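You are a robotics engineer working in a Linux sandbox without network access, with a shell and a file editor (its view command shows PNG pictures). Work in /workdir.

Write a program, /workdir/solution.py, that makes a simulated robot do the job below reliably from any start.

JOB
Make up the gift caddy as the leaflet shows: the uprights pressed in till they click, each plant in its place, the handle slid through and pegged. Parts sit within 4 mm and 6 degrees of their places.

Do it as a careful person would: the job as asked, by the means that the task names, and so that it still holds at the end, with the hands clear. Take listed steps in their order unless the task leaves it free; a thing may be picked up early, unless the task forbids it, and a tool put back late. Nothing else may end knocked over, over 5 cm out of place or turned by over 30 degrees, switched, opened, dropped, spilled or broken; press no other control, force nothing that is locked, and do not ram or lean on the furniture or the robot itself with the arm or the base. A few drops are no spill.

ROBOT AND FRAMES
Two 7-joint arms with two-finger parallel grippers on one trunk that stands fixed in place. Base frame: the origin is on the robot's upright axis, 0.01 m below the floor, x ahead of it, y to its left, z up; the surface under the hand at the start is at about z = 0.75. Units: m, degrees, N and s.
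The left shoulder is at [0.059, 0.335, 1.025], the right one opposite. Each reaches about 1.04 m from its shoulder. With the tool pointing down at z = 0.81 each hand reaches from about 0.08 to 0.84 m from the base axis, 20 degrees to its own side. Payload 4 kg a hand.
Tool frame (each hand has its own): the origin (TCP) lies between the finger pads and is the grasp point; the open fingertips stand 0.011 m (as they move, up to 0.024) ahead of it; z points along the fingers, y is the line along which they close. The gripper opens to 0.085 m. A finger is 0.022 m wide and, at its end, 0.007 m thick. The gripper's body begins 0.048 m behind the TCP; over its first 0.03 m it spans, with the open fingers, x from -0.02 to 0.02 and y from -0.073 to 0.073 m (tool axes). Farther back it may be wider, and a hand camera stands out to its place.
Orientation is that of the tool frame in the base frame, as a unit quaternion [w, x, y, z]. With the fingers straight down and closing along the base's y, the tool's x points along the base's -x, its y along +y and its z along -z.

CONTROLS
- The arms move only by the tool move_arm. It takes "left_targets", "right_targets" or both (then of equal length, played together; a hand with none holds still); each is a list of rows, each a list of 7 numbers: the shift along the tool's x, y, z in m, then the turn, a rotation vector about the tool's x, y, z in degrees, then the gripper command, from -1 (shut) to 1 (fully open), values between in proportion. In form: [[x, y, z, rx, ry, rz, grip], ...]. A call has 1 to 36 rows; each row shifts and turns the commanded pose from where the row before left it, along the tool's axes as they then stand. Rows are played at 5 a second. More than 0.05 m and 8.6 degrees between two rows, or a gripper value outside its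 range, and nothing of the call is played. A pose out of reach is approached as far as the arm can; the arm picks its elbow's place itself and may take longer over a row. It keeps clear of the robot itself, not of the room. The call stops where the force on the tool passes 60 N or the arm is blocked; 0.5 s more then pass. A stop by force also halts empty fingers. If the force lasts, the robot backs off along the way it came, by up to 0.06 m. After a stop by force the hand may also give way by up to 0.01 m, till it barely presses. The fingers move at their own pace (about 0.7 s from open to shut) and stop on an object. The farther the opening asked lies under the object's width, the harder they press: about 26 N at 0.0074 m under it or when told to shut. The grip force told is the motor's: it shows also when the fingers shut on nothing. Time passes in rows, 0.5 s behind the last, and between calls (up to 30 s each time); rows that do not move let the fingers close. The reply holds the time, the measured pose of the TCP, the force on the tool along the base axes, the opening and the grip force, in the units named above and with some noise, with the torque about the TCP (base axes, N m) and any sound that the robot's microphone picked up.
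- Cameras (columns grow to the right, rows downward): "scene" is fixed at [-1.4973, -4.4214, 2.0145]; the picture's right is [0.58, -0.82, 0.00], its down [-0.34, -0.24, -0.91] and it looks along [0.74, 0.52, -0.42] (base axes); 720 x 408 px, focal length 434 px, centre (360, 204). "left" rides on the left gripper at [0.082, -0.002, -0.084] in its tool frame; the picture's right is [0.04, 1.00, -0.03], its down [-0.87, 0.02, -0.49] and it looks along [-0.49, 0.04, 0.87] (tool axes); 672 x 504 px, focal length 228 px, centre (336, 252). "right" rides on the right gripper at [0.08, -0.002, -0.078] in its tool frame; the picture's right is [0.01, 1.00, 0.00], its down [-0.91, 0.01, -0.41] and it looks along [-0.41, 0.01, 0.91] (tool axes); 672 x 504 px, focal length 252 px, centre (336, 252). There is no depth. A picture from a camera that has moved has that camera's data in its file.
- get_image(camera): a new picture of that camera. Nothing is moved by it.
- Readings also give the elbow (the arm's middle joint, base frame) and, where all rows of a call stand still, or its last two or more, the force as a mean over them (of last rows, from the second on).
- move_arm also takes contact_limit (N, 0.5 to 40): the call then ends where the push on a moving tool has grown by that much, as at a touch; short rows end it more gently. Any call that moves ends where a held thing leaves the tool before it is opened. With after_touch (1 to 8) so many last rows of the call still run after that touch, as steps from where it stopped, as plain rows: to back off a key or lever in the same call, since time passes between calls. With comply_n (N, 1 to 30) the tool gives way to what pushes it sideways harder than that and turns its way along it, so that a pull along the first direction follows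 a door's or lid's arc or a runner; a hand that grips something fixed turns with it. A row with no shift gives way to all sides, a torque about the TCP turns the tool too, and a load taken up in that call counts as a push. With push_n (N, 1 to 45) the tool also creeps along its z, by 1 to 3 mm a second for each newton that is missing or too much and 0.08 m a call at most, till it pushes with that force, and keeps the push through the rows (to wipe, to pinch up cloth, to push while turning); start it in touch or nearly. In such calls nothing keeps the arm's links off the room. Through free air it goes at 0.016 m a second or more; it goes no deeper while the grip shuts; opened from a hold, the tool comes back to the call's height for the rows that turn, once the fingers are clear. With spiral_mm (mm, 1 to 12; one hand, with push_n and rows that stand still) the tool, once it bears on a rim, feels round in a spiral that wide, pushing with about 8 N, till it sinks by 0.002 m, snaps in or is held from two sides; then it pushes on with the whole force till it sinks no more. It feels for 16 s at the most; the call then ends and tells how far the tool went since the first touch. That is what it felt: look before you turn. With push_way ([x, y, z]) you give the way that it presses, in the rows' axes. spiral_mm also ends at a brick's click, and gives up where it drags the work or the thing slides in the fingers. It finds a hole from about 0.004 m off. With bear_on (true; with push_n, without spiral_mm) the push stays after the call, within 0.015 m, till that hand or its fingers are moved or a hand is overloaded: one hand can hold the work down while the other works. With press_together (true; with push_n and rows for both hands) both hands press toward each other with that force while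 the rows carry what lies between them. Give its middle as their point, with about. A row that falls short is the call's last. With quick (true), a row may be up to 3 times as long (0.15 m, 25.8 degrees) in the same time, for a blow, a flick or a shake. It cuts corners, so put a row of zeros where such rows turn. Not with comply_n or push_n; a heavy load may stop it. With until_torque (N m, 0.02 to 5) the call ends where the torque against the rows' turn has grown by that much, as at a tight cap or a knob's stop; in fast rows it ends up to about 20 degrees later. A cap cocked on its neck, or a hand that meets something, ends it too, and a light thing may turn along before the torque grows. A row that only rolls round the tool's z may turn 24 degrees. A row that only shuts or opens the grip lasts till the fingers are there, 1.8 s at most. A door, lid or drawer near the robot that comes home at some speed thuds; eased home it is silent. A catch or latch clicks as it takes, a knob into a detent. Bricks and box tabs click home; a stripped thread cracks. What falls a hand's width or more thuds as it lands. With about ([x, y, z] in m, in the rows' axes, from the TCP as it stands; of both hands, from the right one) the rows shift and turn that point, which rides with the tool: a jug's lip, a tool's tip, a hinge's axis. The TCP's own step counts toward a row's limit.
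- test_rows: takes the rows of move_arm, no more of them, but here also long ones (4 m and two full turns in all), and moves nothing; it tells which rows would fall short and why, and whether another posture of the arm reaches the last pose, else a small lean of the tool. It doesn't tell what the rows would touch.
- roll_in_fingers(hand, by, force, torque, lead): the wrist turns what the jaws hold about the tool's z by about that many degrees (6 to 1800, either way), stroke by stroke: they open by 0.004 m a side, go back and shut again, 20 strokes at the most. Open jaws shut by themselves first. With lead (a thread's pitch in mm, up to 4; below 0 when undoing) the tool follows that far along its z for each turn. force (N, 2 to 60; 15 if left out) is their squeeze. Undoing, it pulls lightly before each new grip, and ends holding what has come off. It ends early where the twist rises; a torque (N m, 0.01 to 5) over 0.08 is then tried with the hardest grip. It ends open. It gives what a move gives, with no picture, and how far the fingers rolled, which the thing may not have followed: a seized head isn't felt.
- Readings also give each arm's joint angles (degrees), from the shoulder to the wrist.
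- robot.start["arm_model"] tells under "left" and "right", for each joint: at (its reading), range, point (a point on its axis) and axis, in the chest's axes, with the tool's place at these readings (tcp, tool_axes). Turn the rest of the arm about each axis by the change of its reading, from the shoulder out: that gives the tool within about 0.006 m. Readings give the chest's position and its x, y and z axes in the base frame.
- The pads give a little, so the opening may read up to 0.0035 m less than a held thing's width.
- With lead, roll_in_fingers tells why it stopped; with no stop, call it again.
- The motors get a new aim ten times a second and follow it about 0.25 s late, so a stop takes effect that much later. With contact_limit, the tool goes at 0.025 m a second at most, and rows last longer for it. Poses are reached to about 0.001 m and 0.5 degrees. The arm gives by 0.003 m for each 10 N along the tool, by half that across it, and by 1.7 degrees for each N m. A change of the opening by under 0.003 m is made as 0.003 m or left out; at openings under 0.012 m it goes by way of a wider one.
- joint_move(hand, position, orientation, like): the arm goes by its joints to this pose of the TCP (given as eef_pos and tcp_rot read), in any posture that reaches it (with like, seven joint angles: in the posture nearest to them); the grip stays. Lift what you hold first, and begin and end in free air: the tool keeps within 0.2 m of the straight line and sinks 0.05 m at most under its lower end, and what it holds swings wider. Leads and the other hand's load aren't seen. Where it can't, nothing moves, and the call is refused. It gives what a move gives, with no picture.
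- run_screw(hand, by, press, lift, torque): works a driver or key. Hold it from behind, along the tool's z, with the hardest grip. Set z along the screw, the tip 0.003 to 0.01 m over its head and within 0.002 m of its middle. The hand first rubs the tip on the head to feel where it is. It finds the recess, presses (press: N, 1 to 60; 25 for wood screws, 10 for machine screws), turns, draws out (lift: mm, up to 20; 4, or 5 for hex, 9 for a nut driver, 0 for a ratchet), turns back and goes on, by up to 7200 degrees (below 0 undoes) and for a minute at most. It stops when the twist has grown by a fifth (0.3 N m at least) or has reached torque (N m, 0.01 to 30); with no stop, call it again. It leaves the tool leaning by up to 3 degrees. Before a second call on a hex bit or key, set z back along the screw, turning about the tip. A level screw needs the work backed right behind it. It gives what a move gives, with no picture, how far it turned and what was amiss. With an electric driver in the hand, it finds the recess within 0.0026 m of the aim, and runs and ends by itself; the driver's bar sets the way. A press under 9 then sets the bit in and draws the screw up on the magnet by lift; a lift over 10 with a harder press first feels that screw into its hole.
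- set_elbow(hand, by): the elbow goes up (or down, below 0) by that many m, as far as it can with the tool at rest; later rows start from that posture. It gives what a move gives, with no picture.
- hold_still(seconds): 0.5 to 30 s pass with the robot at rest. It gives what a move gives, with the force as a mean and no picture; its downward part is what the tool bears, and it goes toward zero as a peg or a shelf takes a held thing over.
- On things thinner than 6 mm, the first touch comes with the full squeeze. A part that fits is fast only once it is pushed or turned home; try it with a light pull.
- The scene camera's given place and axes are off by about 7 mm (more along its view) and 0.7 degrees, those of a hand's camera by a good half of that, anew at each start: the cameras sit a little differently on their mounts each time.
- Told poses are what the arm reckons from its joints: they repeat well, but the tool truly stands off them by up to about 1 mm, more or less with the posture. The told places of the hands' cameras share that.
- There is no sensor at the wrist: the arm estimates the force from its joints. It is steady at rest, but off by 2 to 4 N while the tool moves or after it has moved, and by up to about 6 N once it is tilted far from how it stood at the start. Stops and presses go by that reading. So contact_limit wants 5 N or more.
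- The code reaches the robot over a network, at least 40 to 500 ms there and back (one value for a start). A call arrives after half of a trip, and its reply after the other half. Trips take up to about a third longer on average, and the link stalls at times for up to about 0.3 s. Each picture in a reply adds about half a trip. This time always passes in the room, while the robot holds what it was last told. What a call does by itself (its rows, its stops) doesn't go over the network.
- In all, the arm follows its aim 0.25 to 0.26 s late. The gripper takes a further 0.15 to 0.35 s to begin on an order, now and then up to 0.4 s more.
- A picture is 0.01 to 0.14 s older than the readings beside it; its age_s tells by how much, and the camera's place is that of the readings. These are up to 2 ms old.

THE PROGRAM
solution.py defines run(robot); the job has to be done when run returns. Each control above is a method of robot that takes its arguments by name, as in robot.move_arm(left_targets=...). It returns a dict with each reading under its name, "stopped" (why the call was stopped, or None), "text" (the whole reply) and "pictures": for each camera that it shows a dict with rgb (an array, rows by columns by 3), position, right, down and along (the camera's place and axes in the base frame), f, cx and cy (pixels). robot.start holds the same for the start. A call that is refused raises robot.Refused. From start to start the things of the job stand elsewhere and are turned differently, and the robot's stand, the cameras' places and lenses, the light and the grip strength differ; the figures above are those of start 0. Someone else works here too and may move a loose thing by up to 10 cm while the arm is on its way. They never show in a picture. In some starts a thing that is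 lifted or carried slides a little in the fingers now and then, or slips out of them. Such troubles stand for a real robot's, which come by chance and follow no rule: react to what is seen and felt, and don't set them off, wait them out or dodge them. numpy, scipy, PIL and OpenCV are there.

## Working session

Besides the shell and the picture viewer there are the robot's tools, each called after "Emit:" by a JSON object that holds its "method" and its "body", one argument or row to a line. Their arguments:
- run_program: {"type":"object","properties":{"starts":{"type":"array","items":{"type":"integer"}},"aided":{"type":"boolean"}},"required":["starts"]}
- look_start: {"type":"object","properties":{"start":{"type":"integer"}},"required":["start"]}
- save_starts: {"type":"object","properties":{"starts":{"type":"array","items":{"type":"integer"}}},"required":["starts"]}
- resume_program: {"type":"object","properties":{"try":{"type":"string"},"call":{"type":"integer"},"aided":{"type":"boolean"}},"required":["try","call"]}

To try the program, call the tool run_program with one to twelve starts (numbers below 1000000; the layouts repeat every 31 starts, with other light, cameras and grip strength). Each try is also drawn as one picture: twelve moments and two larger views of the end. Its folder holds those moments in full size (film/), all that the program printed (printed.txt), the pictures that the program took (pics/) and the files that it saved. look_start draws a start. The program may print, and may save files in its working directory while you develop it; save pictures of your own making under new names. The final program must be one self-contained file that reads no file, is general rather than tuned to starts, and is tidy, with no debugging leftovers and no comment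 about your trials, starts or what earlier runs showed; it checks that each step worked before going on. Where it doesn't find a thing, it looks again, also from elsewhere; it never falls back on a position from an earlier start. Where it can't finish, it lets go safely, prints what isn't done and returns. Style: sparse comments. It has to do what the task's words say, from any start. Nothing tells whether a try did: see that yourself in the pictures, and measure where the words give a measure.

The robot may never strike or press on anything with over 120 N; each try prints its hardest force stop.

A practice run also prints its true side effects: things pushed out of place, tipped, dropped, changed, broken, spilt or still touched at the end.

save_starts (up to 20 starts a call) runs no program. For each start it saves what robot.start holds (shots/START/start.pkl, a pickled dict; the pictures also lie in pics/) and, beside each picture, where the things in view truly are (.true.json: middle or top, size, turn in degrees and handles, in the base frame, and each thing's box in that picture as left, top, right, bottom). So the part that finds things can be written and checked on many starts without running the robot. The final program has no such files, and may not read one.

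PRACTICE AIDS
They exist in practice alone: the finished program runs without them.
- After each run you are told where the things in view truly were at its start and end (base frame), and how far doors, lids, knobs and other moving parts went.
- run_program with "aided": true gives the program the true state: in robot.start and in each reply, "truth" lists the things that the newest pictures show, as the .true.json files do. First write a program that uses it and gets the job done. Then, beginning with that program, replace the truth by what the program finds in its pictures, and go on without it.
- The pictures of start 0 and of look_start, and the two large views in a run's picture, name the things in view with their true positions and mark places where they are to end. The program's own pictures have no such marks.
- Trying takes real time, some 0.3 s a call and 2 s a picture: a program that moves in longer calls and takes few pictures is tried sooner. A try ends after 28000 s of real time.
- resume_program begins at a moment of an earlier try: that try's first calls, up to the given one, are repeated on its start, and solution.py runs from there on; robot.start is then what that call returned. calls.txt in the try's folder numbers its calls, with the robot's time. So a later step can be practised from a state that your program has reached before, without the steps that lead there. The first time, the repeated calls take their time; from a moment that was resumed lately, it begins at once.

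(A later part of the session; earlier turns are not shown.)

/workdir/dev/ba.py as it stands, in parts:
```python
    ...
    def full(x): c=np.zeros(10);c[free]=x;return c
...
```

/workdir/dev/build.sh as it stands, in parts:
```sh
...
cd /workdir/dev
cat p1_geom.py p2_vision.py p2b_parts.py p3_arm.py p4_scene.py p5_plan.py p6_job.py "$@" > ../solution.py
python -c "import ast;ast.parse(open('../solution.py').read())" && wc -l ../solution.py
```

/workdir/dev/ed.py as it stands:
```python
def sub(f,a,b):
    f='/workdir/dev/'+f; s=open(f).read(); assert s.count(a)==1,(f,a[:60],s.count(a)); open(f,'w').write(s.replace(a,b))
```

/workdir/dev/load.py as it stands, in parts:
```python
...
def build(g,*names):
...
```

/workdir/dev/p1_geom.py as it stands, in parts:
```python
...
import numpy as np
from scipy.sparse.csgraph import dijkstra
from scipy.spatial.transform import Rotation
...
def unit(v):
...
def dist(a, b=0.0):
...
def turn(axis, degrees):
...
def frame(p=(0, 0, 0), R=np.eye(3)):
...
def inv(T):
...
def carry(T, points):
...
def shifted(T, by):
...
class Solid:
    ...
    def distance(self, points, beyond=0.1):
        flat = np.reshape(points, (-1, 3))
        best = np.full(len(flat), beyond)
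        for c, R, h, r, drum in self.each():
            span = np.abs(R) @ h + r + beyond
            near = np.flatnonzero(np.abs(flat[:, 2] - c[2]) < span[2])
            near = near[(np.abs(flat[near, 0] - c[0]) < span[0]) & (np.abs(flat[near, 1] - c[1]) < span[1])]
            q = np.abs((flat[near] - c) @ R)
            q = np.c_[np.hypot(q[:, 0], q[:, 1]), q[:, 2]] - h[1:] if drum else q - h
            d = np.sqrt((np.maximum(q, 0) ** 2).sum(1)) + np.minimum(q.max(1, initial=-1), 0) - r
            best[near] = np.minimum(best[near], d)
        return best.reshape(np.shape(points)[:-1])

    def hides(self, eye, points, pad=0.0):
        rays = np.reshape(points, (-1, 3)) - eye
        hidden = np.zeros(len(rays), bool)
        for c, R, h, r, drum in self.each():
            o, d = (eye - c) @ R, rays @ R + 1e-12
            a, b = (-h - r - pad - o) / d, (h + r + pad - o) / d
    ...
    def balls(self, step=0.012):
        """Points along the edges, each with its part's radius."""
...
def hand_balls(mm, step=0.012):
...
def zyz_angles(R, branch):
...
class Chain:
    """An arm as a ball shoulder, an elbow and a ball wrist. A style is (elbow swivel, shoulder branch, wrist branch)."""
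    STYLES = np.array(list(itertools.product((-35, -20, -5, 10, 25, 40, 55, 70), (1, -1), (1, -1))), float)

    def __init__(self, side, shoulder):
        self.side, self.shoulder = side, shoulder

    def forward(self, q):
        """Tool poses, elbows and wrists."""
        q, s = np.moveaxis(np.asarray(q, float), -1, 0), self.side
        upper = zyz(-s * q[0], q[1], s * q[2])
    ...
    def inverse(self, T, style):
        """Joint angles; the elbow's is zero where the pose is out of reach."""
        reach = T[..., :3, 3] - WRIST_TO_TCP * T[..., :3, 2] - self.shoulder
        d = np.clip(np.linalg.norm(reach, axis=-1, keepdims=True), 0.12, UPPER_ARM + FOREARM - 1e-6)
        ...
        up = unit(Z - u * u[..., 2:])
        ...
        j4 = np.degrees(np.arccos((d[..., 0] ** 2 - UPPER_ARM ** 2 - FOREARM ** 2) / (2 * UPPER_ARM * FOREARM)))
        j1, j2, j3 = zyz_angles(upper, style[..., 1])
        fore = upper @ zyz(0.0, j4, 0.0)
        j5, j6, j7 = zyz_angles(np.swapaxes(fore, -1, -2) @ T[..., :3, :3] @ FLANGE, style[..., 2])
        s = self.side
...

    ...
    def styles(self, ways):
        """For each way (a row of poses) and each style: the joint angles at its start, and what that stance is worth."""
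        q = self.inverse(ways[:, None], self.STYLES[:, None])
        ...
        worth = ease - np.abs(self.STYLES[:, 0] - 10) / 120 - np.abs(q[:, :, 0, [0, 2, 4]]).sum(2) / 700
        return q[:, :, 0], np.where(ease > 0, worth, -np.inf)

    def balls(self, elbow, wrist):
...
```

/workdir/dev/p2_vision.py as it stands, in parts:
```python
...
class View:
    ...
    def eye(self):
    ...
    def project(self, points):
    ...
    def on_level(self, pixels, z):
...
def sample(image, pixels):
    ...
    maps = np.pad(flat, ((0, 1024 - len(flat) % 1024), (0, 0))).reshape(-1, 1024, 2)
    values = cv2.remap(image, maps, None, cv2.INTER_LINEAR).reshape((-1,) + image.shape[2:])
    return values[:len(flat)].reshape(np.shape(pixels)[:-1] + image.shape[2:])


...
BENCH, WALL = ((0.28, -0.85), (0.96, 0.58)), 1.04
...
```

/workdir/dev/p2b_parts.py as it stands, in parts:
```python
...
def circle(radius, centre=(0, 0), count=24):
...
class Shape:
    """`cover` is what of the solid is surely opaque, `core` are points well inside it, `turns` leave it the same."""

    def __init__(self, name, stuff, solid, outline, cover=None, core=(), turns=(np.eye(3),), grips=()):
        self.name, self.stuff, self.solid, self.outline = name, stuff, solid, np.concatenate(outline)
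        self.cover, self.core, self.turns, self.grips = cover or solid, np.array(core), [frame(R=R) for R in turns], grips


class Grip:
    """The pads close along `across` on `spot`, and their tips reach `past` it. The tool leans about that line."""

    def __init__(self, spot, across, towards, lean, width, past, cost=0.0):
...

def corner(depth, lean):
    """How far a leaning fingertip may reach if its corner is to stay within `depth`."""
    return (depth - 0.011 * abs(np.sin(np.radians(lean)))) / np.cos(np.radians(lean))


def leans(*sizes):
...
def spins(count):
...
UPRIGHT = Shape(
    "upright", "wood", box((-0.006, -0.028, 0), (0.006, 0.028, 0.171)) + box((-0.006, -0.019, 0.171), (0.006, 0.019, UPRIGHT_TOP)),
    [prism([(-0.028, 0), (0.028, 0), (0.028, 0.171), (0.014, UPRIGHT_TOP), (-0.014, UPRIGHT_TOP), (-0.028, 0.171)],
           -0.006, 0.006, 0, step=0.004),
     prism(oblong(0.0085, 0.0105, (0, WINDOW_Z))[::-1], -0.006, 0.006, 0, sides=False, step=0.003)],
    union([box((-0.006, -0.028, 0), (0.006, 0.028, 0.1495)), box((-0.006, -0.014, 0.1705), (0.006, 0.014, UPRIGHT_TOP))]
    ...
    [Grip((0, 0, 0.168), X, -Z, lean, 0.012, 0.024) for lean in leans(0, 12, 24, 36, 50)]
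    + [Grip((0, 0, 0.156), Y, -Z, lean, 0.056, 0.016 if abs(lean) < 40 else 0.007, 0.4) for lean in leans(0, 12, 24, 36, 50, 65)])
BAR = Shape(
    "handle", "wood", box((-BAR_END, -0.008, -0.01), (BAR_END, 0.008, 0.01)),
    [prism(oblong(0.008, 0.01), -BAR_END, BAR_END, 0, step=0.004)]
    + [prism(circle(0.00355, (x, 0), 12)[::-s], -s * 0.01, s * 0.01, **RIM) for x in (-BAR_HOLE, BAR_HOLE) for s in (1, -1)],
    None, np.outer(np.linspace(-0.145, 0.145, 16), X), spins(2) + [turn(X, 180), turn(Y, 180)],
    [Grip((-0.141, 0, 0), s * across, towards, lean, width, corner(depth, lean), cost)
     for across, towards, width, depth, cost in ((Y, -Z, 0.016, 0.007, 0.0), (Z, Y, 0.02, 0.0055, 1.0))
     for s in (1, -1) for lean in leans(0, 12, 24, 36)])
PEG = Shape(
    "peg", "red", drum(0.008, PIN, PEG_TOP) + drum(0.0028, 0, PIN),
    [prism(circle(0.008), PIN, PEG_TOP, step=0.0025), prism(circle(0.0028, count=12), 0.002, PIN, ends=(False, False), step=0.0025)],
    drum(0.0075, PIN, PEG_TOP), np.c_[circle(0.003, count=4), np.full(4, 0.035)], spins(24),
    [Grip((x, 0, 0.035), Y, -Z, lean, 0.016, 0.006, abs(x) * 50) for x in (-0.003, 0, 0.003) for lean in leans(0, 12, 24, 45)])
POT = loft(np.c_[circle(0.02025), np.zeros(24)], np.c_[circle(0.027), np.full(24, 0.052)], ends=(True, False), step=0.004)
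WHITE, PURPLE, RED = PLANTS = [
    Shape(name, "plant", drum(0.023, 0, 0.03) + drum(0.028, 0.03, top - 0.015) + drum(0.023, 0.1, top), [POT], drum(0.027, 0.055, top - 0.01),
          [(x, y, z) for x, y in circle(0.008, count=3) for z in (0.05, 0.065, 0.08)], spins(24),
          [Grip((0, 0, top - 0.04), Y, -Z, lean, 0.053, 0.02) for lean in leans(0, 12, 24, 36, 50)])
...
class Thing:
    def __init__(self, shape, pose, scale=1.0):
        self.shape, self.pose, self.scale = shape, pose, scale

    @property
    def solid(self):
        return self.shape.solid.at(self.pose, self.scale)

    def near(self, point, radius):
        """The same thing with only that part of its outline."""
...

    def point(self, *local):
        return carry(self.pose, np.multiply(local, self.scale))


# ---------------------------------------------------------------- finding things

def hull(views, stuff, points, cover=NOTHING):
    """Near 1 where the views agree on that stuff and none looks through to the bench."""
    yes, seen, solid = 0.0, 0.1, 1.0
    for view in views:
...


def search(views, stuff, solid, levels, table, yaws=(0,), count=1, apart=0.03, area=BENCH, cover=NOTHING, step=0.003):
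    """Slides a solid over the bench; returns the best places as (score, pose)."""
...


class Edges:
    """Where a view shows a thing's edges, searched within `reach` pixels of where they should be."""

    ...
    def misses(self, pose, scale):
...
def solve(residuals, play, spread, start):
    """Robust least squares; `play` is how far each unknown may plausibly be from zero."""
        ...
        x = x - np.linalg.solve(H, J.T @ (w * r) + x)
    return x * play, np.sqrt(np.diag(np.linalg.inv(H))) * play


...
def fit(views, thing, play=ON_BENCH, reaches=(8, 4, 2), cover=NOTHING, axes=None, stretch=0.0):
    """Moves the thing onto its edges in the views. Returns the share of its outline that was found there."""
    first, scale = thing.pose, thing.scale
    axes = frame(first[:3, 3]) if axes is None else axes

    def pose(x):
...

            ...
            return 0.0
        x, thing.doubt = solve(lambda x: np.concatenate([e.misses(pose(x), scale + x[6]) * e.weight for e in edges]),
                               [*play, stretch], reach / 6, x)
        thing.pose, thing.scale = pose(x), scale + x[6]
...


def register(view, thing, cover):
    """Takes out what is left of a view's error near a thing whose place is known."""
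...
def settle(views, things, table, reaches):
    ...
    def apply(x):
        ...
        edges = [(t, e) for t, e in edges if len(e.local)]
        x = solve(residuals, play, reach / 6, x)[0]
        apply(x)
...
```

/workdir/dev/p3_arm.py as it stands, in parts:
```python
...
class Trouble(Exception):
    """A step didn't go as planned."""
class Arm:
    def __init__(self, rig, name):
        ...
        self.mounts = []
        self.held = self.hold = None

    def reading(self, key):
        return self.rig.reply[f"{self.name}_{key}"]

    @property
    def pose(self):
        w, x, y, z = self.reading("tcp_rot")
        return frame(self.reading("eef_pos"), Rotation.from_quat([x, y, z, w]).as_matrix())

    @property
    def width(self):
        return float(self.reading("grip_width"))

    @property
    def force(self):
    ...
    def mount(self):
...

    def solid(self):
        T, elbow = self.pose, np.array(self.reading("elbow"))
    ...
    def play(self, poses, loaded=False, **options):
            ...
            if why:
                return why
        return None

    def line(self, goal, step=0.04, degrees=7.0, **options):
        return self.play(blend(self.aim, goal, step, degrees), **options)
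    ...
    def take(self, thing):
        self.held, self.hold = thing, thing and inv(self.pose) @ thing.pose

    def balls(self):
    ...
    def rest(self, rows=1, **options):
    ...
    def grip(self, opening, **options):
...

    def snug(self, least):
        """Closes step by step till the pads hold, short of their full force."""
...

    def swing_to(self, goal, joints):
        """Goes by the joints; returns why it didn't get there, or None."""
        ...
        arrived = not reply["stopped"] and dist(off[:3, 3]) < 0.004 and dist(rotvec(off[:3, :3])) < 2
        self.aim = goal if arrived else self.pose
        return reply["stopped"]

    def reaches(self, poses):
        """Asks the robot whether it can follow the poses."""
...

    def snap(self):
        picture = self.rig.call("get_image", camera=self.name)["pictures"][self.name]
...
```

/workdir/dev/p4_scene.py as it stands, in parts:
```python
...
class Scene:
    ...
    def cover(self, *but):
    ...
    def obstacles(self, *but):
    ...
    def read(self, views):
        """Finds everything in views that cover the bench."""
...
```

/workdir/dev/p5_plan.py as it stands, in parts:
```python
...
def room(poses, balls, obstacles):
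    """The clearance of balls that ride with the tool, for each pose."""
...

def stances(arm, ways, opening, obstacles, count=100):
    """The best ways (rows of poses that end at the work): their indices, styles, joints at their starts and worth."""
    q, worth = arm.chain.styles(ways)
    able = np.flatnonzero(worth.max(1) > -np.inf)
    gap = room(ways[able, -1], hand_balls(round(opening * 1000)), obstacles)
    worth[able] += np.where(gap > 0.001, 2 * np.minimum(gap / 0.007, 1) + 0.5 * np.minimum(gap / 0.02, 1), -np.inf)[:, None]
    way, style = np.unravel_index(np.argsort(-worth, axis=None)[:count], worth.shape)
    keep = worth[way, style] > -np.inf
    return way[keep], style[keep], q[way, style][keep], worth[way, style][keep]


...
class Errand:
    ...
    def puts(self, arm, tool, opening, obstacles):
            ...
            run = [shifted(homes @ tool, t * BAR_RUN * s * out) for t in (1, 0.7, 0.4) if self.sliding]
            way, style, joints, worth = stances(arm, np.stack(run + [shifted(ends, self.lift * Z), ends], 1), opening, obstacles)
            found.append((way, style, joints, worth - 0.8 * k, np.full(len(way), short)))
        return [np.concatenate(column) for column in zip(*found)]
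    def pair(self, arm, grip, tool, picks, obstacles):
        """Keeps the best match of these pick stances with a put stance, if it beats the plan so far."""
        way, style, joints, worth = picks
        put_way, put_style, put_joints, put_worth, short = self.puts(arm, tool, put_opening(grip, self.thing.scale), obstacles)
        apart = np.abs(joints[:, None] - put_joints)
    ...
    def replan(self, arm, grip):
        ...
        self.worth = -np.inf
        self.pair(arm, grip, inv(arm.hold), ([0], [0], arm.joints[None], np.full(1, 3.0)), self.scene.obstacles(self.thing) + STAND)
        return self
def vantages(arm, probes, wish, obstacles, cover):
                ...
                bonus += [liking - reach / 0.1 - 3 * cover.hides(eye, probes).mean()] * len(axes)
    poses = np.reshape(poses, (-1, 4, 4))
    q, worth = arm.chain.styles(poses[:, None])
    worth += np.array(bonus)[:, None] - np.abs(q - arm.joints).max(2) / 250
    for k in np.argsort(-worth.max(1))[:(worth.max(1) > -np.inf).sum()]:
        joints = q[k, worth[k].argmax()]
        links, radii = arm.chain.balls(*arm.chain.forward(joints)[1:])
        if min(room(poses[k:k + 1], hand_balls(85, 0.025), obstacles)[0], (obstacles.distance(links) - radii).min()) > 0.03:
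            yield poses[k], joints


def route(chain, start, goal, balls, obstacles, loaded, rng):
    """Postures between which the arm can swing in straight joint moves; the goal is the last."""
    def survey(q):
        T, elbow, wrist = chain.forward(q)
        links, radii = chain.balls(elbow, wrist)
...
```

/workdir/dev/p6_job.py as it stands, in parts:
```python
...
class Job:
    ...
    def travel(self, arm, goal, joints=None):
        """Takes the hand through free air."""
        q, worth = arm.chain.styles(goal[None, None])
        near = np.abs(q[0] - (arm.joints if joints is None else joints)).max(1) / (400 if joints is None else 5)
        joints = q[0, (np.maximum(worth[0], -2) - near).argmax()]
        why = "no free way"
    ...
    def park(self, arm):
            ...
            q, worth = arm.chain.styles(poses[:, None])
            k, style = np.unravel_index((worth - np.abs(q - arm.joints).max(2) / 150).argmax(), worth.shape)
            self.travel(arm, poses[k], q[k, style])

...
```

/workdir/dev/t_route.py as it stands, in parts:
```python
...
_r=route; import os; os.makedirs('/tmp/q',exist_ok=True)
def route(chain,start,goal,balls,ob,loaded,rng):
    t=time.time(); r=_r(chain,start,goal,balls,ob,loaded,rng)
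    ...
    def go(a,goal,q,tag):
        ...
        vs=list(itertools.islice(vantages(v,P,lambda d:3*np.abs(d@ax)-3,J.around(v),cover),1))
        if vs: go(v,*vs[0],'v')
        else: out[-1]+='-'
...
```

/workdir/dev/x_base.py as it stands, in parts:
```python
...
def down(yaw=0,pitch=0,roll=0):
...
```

```bash
cd /workdir/dev; python - <<'E'
from ed import sub
s=open('p5_plan.py').read()
i=s.index("    poses = np.reshape(poses, (-1, 4, 4))\n    q, worth"); j=s.index("def route(")
s=s[:i]+'''    poses = np.reshape(poses, (-1, 4, 4))
    ways = np.stack([shifted(poses, t * (Z - 0.5 * poses[:, :3, 2])) for t in (0, 0.07, 0.15)], 1)
    q, worth = arm.chain.styles(ways)
    worth += np.array(bonus)[:, None] - np.abs(q[:, :, 0] - arm.joints).max(2) / 250 - np.maximum(q[:, :, 0, 0] - 35, 0) / 20
    given = []
    for k in np.argsort(-worth.max(1))[:(worth.max(1) > -np.inf).sum()]:
        joints = q[k, worth[k].argmax()]
        if all(np.abs(joints[0] - other).max() > 25 for other in given):
            if min(room(ways[k], hand_balls(85, 0.025), obstacles).min(), elbow_room(arm, joints, obstacles).min()) > 0.025:
                given.append(joints[0])
                yield poses[k], joints[0]


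'''+s[j:]
open('p5_plan.py','w').write(s)
sub('p5_plan.py','''def stances(arm, ways, opening, obstacles, count=100):
    """The best ways (rows of poses that end at the work): their indices, styles, joints at their starts and worth."""
    q, worth = arm.chain.styles(ways)
    able = np.flatnonzero(worth.max(1) > -np.inf)
    gap = room(ways[able, -1], hand_balls(round(opening * 1000)), obstacles)
    worth[able] += np.where(gap > 0.001, 2 * np.minimum(gap / 0.007, 1) + 0.5 * np.minimum(gap / 0.02, 1), -np.inf)[:, None]
    way, style = np.unravel_index(np.argsort(-worth, axis=None)[:count], worth.shape)
    keep = worth[way, style] > -np.inf
    return way[keep], style[keep], q[way, style][keep], worth[way, style][keep]
''','''def elbow_room(arm, joints, obstacles):
    links, radii = arm.chain.balls(*arm.chain.forward(joints)[1:])
    return (obstacles.distance(links) - radii).min(-1)


def stances(arm, ways, opening, obstacles, count=100):
    """The best ways (rows of poses, the first in free air): their indices, the joints at their starts and their worth."""
    q, worth = arm.chain.styles(ways)
    able = np.flatnonzero(worth.max(1) > -np.inf)
    gap = np.min([room(poses, hand_balls(round(opening * 1000)), obstacles) for poses in ways[able, 1:].swapaxes(0, 1)], 0)
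    worth[able] += np.where(gap > 0.001, 2 * np.minimum(gap / 0.007, 1) + 0.5 * np.minimum(gap / 0.02, 1), -np.inf)[:, None]
    way, style = np.unravel_index(np.argsort(-worth, axis=None)[:count], worth.shape)
    keep = (worth[way, style] > -np.inf) & (elbow_room(arm, q[way, style], obstacles).min(1) > 0.005)
    return way[keep], q[way, style][keep, 0], worth[way, style][keep]
''')
sub('p5_plan.py','''            way, style, joints, worth = stances(''','''            way, joints, worth = stances(''')
sub('p5_plan.py','''found.append((way, style, joints,''','''found.append((way, joints,''')
sub('p5_plan.py','''        way, style, joints, worth = picks
        put_way, put_style, put_joints''','''        way, joints, worth = picks
        put_way, put_joints''')
sub('p5_plan.py','''([0], [0], arm.joints[None]''','''([0], arm.joints[None]''')
sub('p1_geom.py','''the joint angles at its start, and''','''the joint angles along it, and''')
sub('p1_geom.py','''return q[:, :, 0], np.where''','''return q, np.where''')
sub('p6_job.py','''        q, worth = arm.chain.styles(goal[None, None])
        near = np.abs(q[0] - (arm.joints if joints is None else joints)).max(1) / (400 if joints is None else 5)
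        joints = q[0, (np.maximum(worth[0], -2) - near).argmax()]''','''        q, worth = arm.chain.styles(goal[None, None])
        near = np.abs(q[0, :, 0] - (arm.joints if joints is None else joints)).max(1) / (400 if joints is None else 5)
        joints = q[0, (np.maximum(worth[0], -2) - near).argmax(), 0]''')
sub('p6_job.py','''(worth - np.abs(q - arm.joints).max(2) / 150).argmax(), worth.shape)
            self.travel(arm, poses[k], q[k, style])''','''(worth - np.abs(q[:, :, 0] - arm.joints).max(2) / 150).argmax(), worth.shape)
            self.travel(arm, poses[k], q[k, style, 0])''')
sub('t_route.py',"if vs: go(v,*vs[0],'v')","if vs: go(v,*vs[0],'v'); d=unit(carry(vs[0][0],v.mount[:3,3])-P.mean(0)); out[-1]+='/%.0f,%.0f'%(abs(d@ax)*10,dist(carry(vs[0][0],v.mount[:3,3]),P.mean(0))*100)")
E
rm /tmp/q/*; export OMP_NUM_THREADS=1 OPENBLAS_NUM_THREADS=1; (timeout 500 python t_route.py 5 9 2 & timeout 500 python t_route.py 8 1 6; wait) 2>&1 | grep -v "^ " | tail -20; python t_q.py v
```

```text
5 u1R113/8,14 u3R113/9,14 p3R125/8,14 w4R131/7,18 r2R124/9,14 w1L331/10,14 r2R222/7,23 p1L235/8,14 h1(3)L231/9,14 p1R221(4)/9,14 p3(4)R117/8,14 41s
8 u1R112/8,14 u3R113/8,14 w3R132/10,18 r2R121(3)/9,14 p5R123/8,14 w1L221/10,14 r1L121/7,14 p1L131(3)/9,14 h2R1(3)31(3)/9,14 p1(4)R121(5)/9,14 p1(5)R122/7,14 50s
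9 u1R113/9,18 u3R113/8,14 p3R124/9,14 w1(5)R224/9,14 r5R124/10,14 w2L221/10,14 r1L231/9,18 p1L221(5)/8,14 h1(4)L232/10,14 p1R221/9,14 p2R112/9,14 40s
1 u1R114/9,14 u3R113/9,14 w3R124/9,14 p4R223/9,14 r3R124/9,14 w2L221/9,14 p2R221/9,14 r2R123/9,14 h2L231/9,14 p1R224(2)/9,14 p1(4)R222/10,14 31s
6 u1R113/10,14 u3R113(4)/8,14 r4R123/8,14 w3R112/9,14 p2R122/7,23 w1L221/9,14 r1L221/9,14 p2R221(3)/9,14 h1(3)R222/9,14 p2R212/8,18 p2R122/10,14 33s
2 u1R122/8,23 u2R111(2)/10,14 p1(3)R112/9,14 r2R112/8,18 w3R112/9,14 p3R226(3)/9,14 r1(4)R222/5,18 w2R122/10,18 h1L221/10,14 p2R222/9,18 p2R122/10,14 34s
1_25111.pkl 1 False [-134.  -62.  133.   76.  117.   81.  -36.] [ -33.   22.   43.   74.  -15.   89. -106.] 
    [ 0.56 -0.25  0.97  0.28  0.72  1.1 ] [69.  0.] gap [0.043 0.044] [0.044 0.044] None 3.9
2_11216.pkl 1 False [-129.  -73.  139.   90.  -38.  -96.  -82.] [-92.  24. -52.  74.  19.  90.  13.] 
    [ 0.48 -0.26  0.89  0.28  0.72  1.1 ] [85.  0.] gap [0.038 0.044] [0.044 0.044] None 3.3
2_16281.pkl 1 False [-33.  22.  43.  74. -15.  89. 134.] [-125.  -77.  139.   73.  -38.  -86.  -38.] 
    [ 0.28  0.72  1.1   0.51 -0.33  0.89] [ 0. 85.] gap [0.044 0.044] [0.044 0.044] None 2.9
2_7541.pkl 1 False [-125.  -77.  139.   73.  -38.  -86.  -38.] [-92.  24. -52.  74.  19.  90.  13.] 
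    [ 0.51 -0.33  0.89  0.28  0.72  1.1 ] [85.  0.] gap [0.044 0.044] [0.044 0.044] 5 3.4
2_7758.pkl 1 False [-22.  28.  66.  74. -26.  93.  53.] [-129.  -73.  139.   90.  -38.  -96.  -82.] 
    [ 0.28  0.72  1.1   0.48 -0.26  0.89] [ 0. 85.] gap [0.044 0.036] [0.044 0.044] None 2.6
5_14380.pkl 1 False [ 37.  50. -56. 108. -66. -92. -51.] [ -92.   24.  -52.   74.   19.   90. -137.] 
    [ 0.48 -0.12  0.99  0.28  0.72  1.1 ] [69.  0.] gap [0.029 0.044] [0.044 0.044] 4 2.0
5_5060.pkl 1 False [ -52.   19.   12.   74.   -4.   88. -116.] [ 37.  50. -56. 108. -66. -92. -51.] 
    [ 0.28  0.72  1.1   0.48 -0.12  0.99] [ 0. 69.] gap [0.044 0.035] [0.044 0.044] None 4.1
5_71038.pkl -1 False [-130.  -49.  146.  125.   98.   92.  113.] [-33.  22.  43.  74. -15.  89. 134.] 
    [ 0.44 -0.04  0.91  0.28 -0.72  1.1 ] [69.  0.] gap [0.042 0.044] [0.042 0.044] None 3.2
6_19542.pkl 1 False [-92.  24. -52.  74.  19.  90. 133.] [ 27.  54. -53. 116. -54. -65. -26.] 
    [ 0.28  0.72  1.1   0.47 -0.14  0.87] [ 0. 53.] gap [0.044 0.044] [0.044 0.044] 5 0.5
6_27544.pkl 1 False [-124.  -55.  149.   90.   94.   92.  -45.] [ -33.   22.   43.   74.  -15.   89. -106.] 
    [ 0.49 -0.1   0.93  0.28  0.72  1.1 ] [69.  0.] gap [0.034 0.044] [0.044 0.044] 4 3.1
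8_10380.pkl 1 False [ 35.  53. -53. 120. -62. -96. -28.] [ -92.   24.  -52.   74.   19.   90. -137.] 
    [ 0.47 -0.06  0.94  0.28  0.72  1.1 ] [69.  0.] gap [0.035 0.044] [0.044 0.044] 4 2.2
8_15490.pkl 1 False [-33.  22.  43.  74. -15.  89.  74.] [-139.  -67.  136.   99.  -53.  -89.   13.] 
    [ 0.28  0.72  1.1   0.53 -0.15  0.85] [ 0. 69.] gap [0.044 0.044] [0.044 0.044] 6 1.3
8_28442.pkl 1 False [-33.  22.  43.  74. -15.  89. 134.] [ 35.  53. -53. 120. -62. -96. -28.] 
    [ 0.28  0.72  1.1   0.47 -0.06  0.94] [ 0. 69.] gap [0.044 0.035] [0.044 0.044] 4 2.6
8_44282.pkl -1 False [-130.  -51.  147.  116.  100.   91.  121.] [-17.  23. -24. 109.  -4.  50. -88.] 
    [ 0.47  0.01  0.91  0.45 -0.26  0.91] [69. 12.] gap [0.044 0.04 ] [0.044 0.044] None 3.4
8_59455.pkl 1 False [-129.  -63.  134.   63.  115.   79.   80.] [-33.  22.  43.  74. -15.  89. 134.] 
    [ 0.56 -0.3   0.99  0.28  0.72  1.1 ] [69.  0.] gap [0.044 0.044] [0.044 0.044] None 3.4
8_61788.pkl -1 False [-33.  22.  43.  74. -15.  89.  44.] [-130.  -51.  147.  116.  100.   91.  121.] 
    [ 0.28 -0.72  1.1   0.47  0.01  0.91] [ 0. 69.] gap [0.044 0.044] [0.044 0.026] None 2.3
9_11000.pkl -1 False [-33.  22.  43.  74. -15.  89. -76.] [ 33.  45. -37. 112. -80. -68.  -1.] 
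    [ 0.28 -0.72  1.1   0.53 -0.    0.89] [ 0. 53.] gap [0.044 0.038] [0.044 0.044] 4 2.7
9_33151.pkl 1 False [ 36.  75. -40.  85. -40. -96. 115.] [-92.  24. -52.  74.  19.  90. 133.] 
    [ 0.65 -0.12  0.88  0.28  0.72  1.1 ] [85.  0.] gap [0.037 0.044] [0.044 0.044] 4 4.2
9_6801.pkl -1 False [ 33.  45. -37. 112. -80. -68.  -1.] [ -92.   24.  -51.   74.   19.   90. -137.] 
    [ 0.53 -0.    0.89  0.28 -0.72  1.1 ] [53.  0.] gap [0.025 0.044] [0.044 0.044] 4 1.2
```

```bash
cd /workdir/dev; python - <<'E'
from ed import sub
sub('p5_plan.py','''    worth += np.array(bonus)[:, None] - np.abs(q[:, :, 0] - arm.joints).max(2) / 250 - np.maximum(q[:, :, 0, 0] - 35, 0) / 20
''','''    _, elbow, wrist = arm.chain.forward(q[:, :, 0])
    crowding = np.maximum(0.28 - arm.chain.side * elbow[..., 1], 0) + np.maximum(0.2 - wrist[..., 0] - arm.chain.side * wrist[..., 1], 0)
    worth += np.array(bonus)[:, None] - np.abs(q[:, :, 0] - arm.joints).max(2) / 200 - crowding / 0.08
''')
sub('p1_geom.py','''A style is (elbow swivel, shoulder branch, wrist branch)."""
    STYLES = np.array(list(itertools.product((-35, -20, -5, 10, 25, 40, 55, 70), (1, -1), (1, -1))), float)''','''A style is (elbow swivel, wrist branch)."""
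    STYLES = np.array(list(itertools.product((-35, -20, -5, 10, 25, 40, 55, 70), (1, -1))), float)''')
sub('p1_geom.py','zyz_angles(upper, style[..., 1])','zyz_angles(upper, 1)')
sub('p1_geom.py','FLANGE, style[..., 2])','FLANGE, style[..., 1])')
E
rm /tmp/q/*; export OMP_NUM_THREADS=1 OPENBLAS_NUM_THREADS=1; (timeout 500 python t_route.py 5 9 2 & timeout 500 python t_route.py 8 1 6; wait) 2>&1 | grep -v "^ " | tail -20; python t_q.py v
```

```text
8 u1R112/8,14 u3R113/8,14 w4R131/10,18 r2R124/6,14 p4R123/7,23 w1L221/10,14 r1L121/7,14 p1L122/6,23 h2R232/6,14 p2R121/6,14 p1R122/7,14 26s
5 u1R113/8,14 u3R113/8,14 p3R124/6,14 w4R131/7,18 r2R124/6,18 w1L231/10,14 r2R222/7,23 p1L232/5,23 h1L222/8,14 p1R222/9,14 p2R113/6,18 27s
1 u1R114/9,14 u3R113/9,14 w3R122/9,18 p2R223/9,14 r3R122/7,18 w1L221/9,14 p2R221/9,14 r2R123/7,14 h1L222/9,14 p1R223/6,18 p2R222/9,14 25s
9 u1R113/9,18 u3R113/9,14 p3R123/6,14 w4R222/9,18 r2R124/9,14 w1L221/10,14 r1L231/9,18 p1L232/8,14 h3(2)L232/9,14 p1R221/9,14 p2R112/8,14 28s
6 u1R112/10,14 u2R114/8,14 r4R121/10,23 w2R112/9,14 p2R122/7,23 w1L221/9,14 r1L221/9,14 p2R222/6,14 h2R221/10,14 p1R212/8,23 p2R122/9,14 23s
2 u1R122/8,23 u2R112/8,18 p2R112/9,14 r3R112/8,18 w2R113/9,14 p3R222/3,14 r2R222/5,18 w2R122/10,18 h1L221/10,14 p2R222/9,18 p2R122/10,14 22s
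9_16104.pkl -1 False [ 14.  37. -43. 128. 110.  65. -76.] [ -92.   24.  -51.   74.   19.   90. -137.] 
    [ 0.53 -0.12  0.91  0.28 -0.72  1.1 ] [53.  0.] gap [0.025 0.044] [0.044 0.044] 3 0.2
```

```bash
cd /workdir/dev; mkdir -p bak/a; cp p*.py debug.py bak/a/; python - <<'E'
from ed import sub
f='p2b_parts.py'
sub(f,'''    """`cover` is what of the solid is surely opaque, `core` are points well inside it, `turns` leave it the same."""

    def __init__(self, name, stuff, solid, outline, cover=None, core=(), turns=(np.eye(3),), grips=()):
        self.name, self.stuff, self.solid, self.outline = name, stuff, solid, np.concatenate(outline)
        self.cover, self.core, self.turns, self.grips = cover or solid, np.array(core), [frame(R=R) for R in turns], grips
''','''    """`cover` is what of the solid is surely opaque, `core` are points well inside it, `turns` leave it the same
    and `rests` are the ways to set it down."""

    def __init__(self, name, stuff, solid, outline, cover=None, core=(), turns=(np.eye(3),), grips=(), rests=(np.eye(4),)):
        self.name, self.stuff, self.solid, self.outline = name, stuff, solid, np.concatenate(outline)
        self.cover, self.core, self.grips, self.rests = cover or solid, np.array(core), grips, rests
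        self.turns, self.round = np.array([frame(R=R) for R in turns]), len(turns) > 4
        corners = solid.balls()[0] if len(solid.radius) else np.zeros((1, 3))
        self.middle, self.size = (corners.max(0) + corners.min(0)) / 2, np.ptp(corners, axis=0)
''')
sub(f,'''def corner(depth, lean):
    """How far a leaning fingertip may reach if its corner is to stay within `depth`."""
    return (depth - 0.011 * abs(np.sin(np.radians(lean)))) / np.cos(np.radians(lean))
''','''def shallow(spot, across, towards, lean, width, depth, cost):
    """A grip on something flat: the fingertips' leading corners go `depth` past the spot."""
    x = turn(across, lean) @ np.cross(across, towards)
    aside = 0.011 * (x * np.sign(x @ towards) if abs(lean) > 40 else abs(x @ towards) * np.array(towards))
    return Grip(np.add(spot, np.multiply(depth, towards)) - aside, across, towards, lean, width, 0.0, cost)


def bar_grips(*spots):
    return [shallow((x, 0, 0), s * across, towards, lean, width, depth, cost) for x in spots
            for across, towards, width, depth, cost in ((Y, -Z, 0.016, 0.007, 0.0), (Z, Y, 0.02, 0.0055, 1.0))
            for s in (1, -1) for lean in leans(0, 12, 24, 36)]
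''')
sub(f,'''    + [Grip((0, 0, 0.156), Y, -Z, lean, 0.056, 0.016 if abs(lean) < 40 else 0.007, 0.4) for lean in leans(0, 12, 24, 36, 50, 65)])''',
'''    + [Grip((0, 0, 0.156), Y, -Z, lean, 0.056, 0.016, 0.4) for lean in leans(0, 12, 24, 36)]
    + [shallow((0, 0, 0.15), s * Y, X, s * lean, 0.056, 0.004, 0.5) for s in (1, -1) for lean in (25, 41, 53, 65)],
    [frame((0.094, 0, 0.006), turn(Y, -90)), frame()])''')
sub(f,'''    [Grip((-0.141, 0, 0), s * across, towards, lean, width, corner(depth, lean), cost)
     for across, towards, width, depth, cost in ((Y, -Z, 0.016, 0.007, 0.0), (Z, Y, 0.02, 0.0055, 1.0))
     for s in (1, -1) for lean in leans(0, 12, 24, 36)])''','''    bar_grips(-0.141), [frame(0.01 * Z), frame(0.008 * Z, turn(X, 90))])''')
sub(f,'''for lean in leans(0, 12, 24, 45)])''','''for lean in leans(0, 12, 24, 45)]
    + [shallow((0, 0, 0.036), s * Y, X, s * lean, 0.016, 0.006, 0.5) for s in (1, -1) for lean in (45, 58, 70)],
    [frame((0.02, 0, 0.008), turn(Y, -90)), frame()])''')
sub(f,'''          [(x, y, z) for x, y in circle(0.008, count=3) for z in (0.05, 0.065, 0.08)], spins(24),''',
'''          [(x, y, z) for z, r in ((0.048, 0.017), (0.06, 0.012), (0.08, 0.006)) for x, y in circle(r, count=6)], spins(24),''')
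sub(f,'''        self.shape, self.pose, self.scale = shape, pose, scale

''','''        self.shape, self.pose, self.scale = shape, pose, scale

    @property
    def middle(self):
        return self.point(*self.shape.middle)

''')
sub(f,'''    def point(self, *local):
        return carry(self.pose, np.multiply(local, self.scale))
''','''    def point(self, *local):
        return carry(self.pose, np.multiply(local, self.scale))

    def like(self, pose):
        """That one of its like sides whose axes are nearest to the pose's."""
        sides = self.pose @ self.shape.turns
        return sides[(sides[:, :3, :3] * pose[:3, :3]).sum((1, 2)).argmax()]
''')
s=open(f).read(); i=s.index("    yes, seen, solid = 0.0, 0.1, 1.0"); j=s.index("def search(")
s=s[:i]+'''    flat = np.reshape(points, (-1, 3))
    yes, seen, solid = np.zeros(len(flat)), np.full(len(flat), 0.1), np.ones(len(flat))
    others = {"paper": ["bench"], "bench": ["pale"], "wood": ["bench", "pale", "green"]}.get(stuff, ["bench", "pale"])
    for view in views:
        k = np.flatnonzero(solid > 0.05)
        pixels, masks = view.project(flat[k]), view.masks
        weight = sample(view.clear, pixels) * np.minimum(0.55 / np.linalg.norm(flat[k] - view.eye, axis=-1), 1) ** 2
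        weight[weight > 0] *= ~cover.hides(view.eye, flat[k[weight > 0]], 0.004)
        if stuff == "wood":
            weight *= view.on_level(pixels, 0.74)[:, 0] < WALL
        yes[k] += weight * sample(masks[stuff], pixels)
        seen[k] += weight
        solid[k] *= 1 - 0.6 * weight * sample(np.max([masks[o] for o in others], 0) * (1 - masks[stuff]), pixels)
    return (solid * np.minimum(1.3 * yes / seen, 1)).astype(np.float32).reshape(np.shape(points)[:-1])


'''+s[j:]
i=s.index("class Edges:")
s=s[:i]+'''def tumble(views, shape, scale, blob, obstacles, cover, rng):
    """Turns and shifts a shape till it fills a blob of its stuff; returns the best poses as (score, pose)."""
    step, reach = (0.002 if shape is PEG else 0.004), shape.size * scale / 2 + 0.016
    low = blob.min(0) - 0.02
    grid = np.stack(np.meshgrid(*map(np.arange, low, blob.max(0) + 0.02, [step] * 3), indexing="ij"), -1)
    seen = np.where(obstacles.distance(grid) < 0, -0.5, hull(views, shape.stuff, grid, cover))
    cloud = rng.uniform(-reach, reach, (20000, 3))
    depth = shape.solid.at(frame(-shape.middle * scale), scale).distance(cloud)
    probes = np.r_[cloud[depth < 0][:100], cloud[(depth > 1.5 * step) & (depth < 4 * step)][:100]]

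    def rate(at, R):
        cells = (probes @ R.as_matrix().swapaxes(1, 2) + at[:, None] - low) / step
        filled = ndimage.map_coordinates(seen, np.moveaxis(cells, -1, 0), order=1)
        return filled[:, :100].mean(1) - filled[:, 100:].clip(0).mean(1)

    at, R = rng.choice(blob, 6000), Rotation.from_quat(rng.normal(size=(6000, 4)))
    best = np.argsort(-rate(at, R))[:16]
    for size in np.geomspace(1, 0.1, 24):
        parents, jolt = np.repeat(best, 60), size * rng.uniform(0, 1, (960, 1)) * (np.arange(960)[:, None] % 60 > 0)
        at = at[parents] + R[parents].apply(rng.normal(size=(960, 3)) * jolt * reach / 4)
        R = R[parents] * Rotation.from_rotvec(rng.normal(size=(960, 3)) * jolt * reach / reach.max() * 0.6)
        scores = rate(at, R)
        best = scores.reshape(16, 60).argmax(1) + np.arange(0, 960, 60)
    return [(scores[k], frame(at[k], R[k].as_matrix()) @ frame(-shape.middle * scale)) for k in best[np.argsort(-scores[best])]]


'''+s[i:]
open(f,'w').write(s)
sub(f,'''    """Moves the thing onto its edges in the views. Returns the share of its outline that was found there."""
    first, scale = thing.pose, thing.scale
    axes = frame(first[:3, 3]) if axes is None else axes
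''','''    """Moves the thing onto its edges in the views. Returns the share of its outline that was found there."""
    first, scale = thing.pose, thing.scale
    axes = frame(first[:3, 3]) if axes is None else axes
''')
sub(f,'''        x, thing.doubt = solve(lambda x: np.concatenate([e.misses(pose(x), scale + x[6]) * e.weight for e in edges]),
                               [*play, stretch], reach / 6, x)''','''        x = solve(lambda x: np.concatenate([e.misses(pose(x), scale + x[6]) * e.weight for e in edges]), [*play, stretch], reach / 6, x)''')
sub(f,'''    return x * play, np.sqrt(np.diag(np.linalg.inv(H))) * play''','''    return x * play''')
sub(f,'''reach / 6, x)[0]''','''reach / 6, x)''')
sub(f,'''def register(view''','''def in_sight(views, thing, cover):
    """Whether enough of the thing's outline should show to go by."""
    return sum(Edges(view, thing, 2, cover).expected for view in views) > min(60, len(thing.shape.outline) / 8)


def register(view''')
sub('p1_geom.py','from scipy.sparse','from scipy import ndimage\nfrom scipy.sparse')
sub('p2_vision.py','''.reshape((-1,) + image.shape[2:])''','''.reshape((-1,) + image.shape[2:])''')

f='p3_arm.py'
sub(f,'''        self.held = self.hold = None
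''','''        self.held = self.hold = None
        self.held_width = 0.0
''')
sub(f,'''    def solid(self):''','''    @property
    def empty(self):
        return self.squeeze < 6 or self.width < 0.6 * self.held_width

    @property
    def slid(self):
        return abs(self.width - self.held_width)

    def solid(self):''')
sub(f,'''            if why:
                return why
        return None
''','''            self.rig.mind_loads()
            if why:
                return why
        return None
''')
sub(f,'''        self.held, self.hold = thing, thing and inv(self.pose) @ thing.pose
''','''        self.held, self.hold, self.held_width = thing, inv(self.pose) @ thing.pose, self.width
''')
s=open(f).read(); i=s.index("    def snug(self"); j=s.index("    def swing_to(")
s=s[:i]+'''    def snug(self):
        """Closes step by step till the pads hold, short of their full force."""
        while self.opening > 0.025 and (self.squeeze < 11 or self.width - self.opening < 0.0035):
            self.grip(self.opening - 0.0055 if self.squeeze < 11 else self.width - 0.0066)

    def let_go(self, opening):
        self.held = None
        self.grip(max(opening, self.width + 0.006), loaded=True)

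'''+s[j:]
i=s.index("    def reaches(self"); j=s.index("    def snap(self")
s=s[:i]+s[j:]
open(f,'w').write(s)
sub(f,'''        self.aim = goal if arrived else self.pose
''','''        self.aim = goal if arrived else self.pose
        self.rig.mind_loads()
''')
s=open(f).read()
s+='''
    def mind_loads(self):
        for arm in self.arms.values():
            if arm.held and arm.empty:
                thing, arm.held = arm.held, None
                arm.rest(4, loaded=True)
                if arm.empty:
                    raise Trouble(f"the {thing.shape.name} slipped out of the fingers")
                arm.held = thing
'''
open(f,'w').write(s)
E
python - <<'E'
import sys; sys.path.insert(0,'/workdir/dev')
from load import *
build(globals(),'p1_geom','p2_vision','p2b_parts')
for S in (UPRIGHT,PEG,BAR):
    for g in S.grips[-8:]: print(S.name,g.lean,g.spot*1000,g.axes[:,2].round(2))
    print(S.middle,S.size)
E
```

```text
upright 25 [ -0.6488   0.     150.    ] [ 0.91  0.   -0.42]
upright 41 [ -3.2166   0.     141.6982] [ 0.75  0.   -0.66]
upright 53 [ -4.785   0.    143.38 ] [ 0.6  0.  -0.8]
upright 65 [ -5.9694   0.     145.3512] [ 0.42  0.   -0.91]
upright -25 [ -0.6488   0.     150.    ] [ 0.91  0.   -0.42]
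upright -41 [ -3.2166   0.     141.6982] [ 0.75  0.   -0.66]
upright -53 [ -4.785   0.    143.38 ] [ 0.6  0.  -0.8]
upright -65 [ -5.9694   0.     145.3512] [ 0.42  0.   -0.91]
[0.    0.    0.094] [0.012 0.056 0.188]
peg 24 [ 3.  0. 35.] [-0.41  0.   -0.91]
peg 45 [ 3.  0. 35.] [-0.71  0.   -0.71]
peg 45 [-1.7782  0.     28.2218] [ 0.71  0.   -0.71]
peg 58 [-3.3285  0.     30.1709] [ 0.53  0.   -0.85]
peg 70 [-4.3366  0.     32.2378] [ 0.34  0.   -0.94]
peg -45 [-1.7782  0.     28.2218] [ 0.71  0.   -0.71]
peg -58 [-3.3285  0.     30.1709] [ 0.53  0.   -0.85]
peg -70 [-4.3366  0.     32.2378] [ 0.34  0.   -0.94]
[0.     0.     0.0216] [0.016  0.016  0.0432]
handle 36 [-141.       -0.9656    0.    ] [-0.59  0.81  0.  ]
handle -36 [-141.       -0.9656    0.    ] [-0.59  0.81  0.  ]
handle -24 [-141.        1.0259    0.    ] [-0.41  0.91  0.  ]
handle -12 [-141.       3.213    0.   ] [-0.21  0.98  0.  ]
handle 0 [-141.     5.5    0. ] [0. 1. 0.]
handle 12 [-141.       3.213    0.   ] [0.21 0.98 0.  ]
handle 24 [-141.        1.0259    0.    ] [0.41 0.91 0.  ]
handle 36 [-141.       -0.9656    0.    ] [0.59 0.81 0.  ]
[0. 0. 0.] [0.308 0.016 0.02 ]
```

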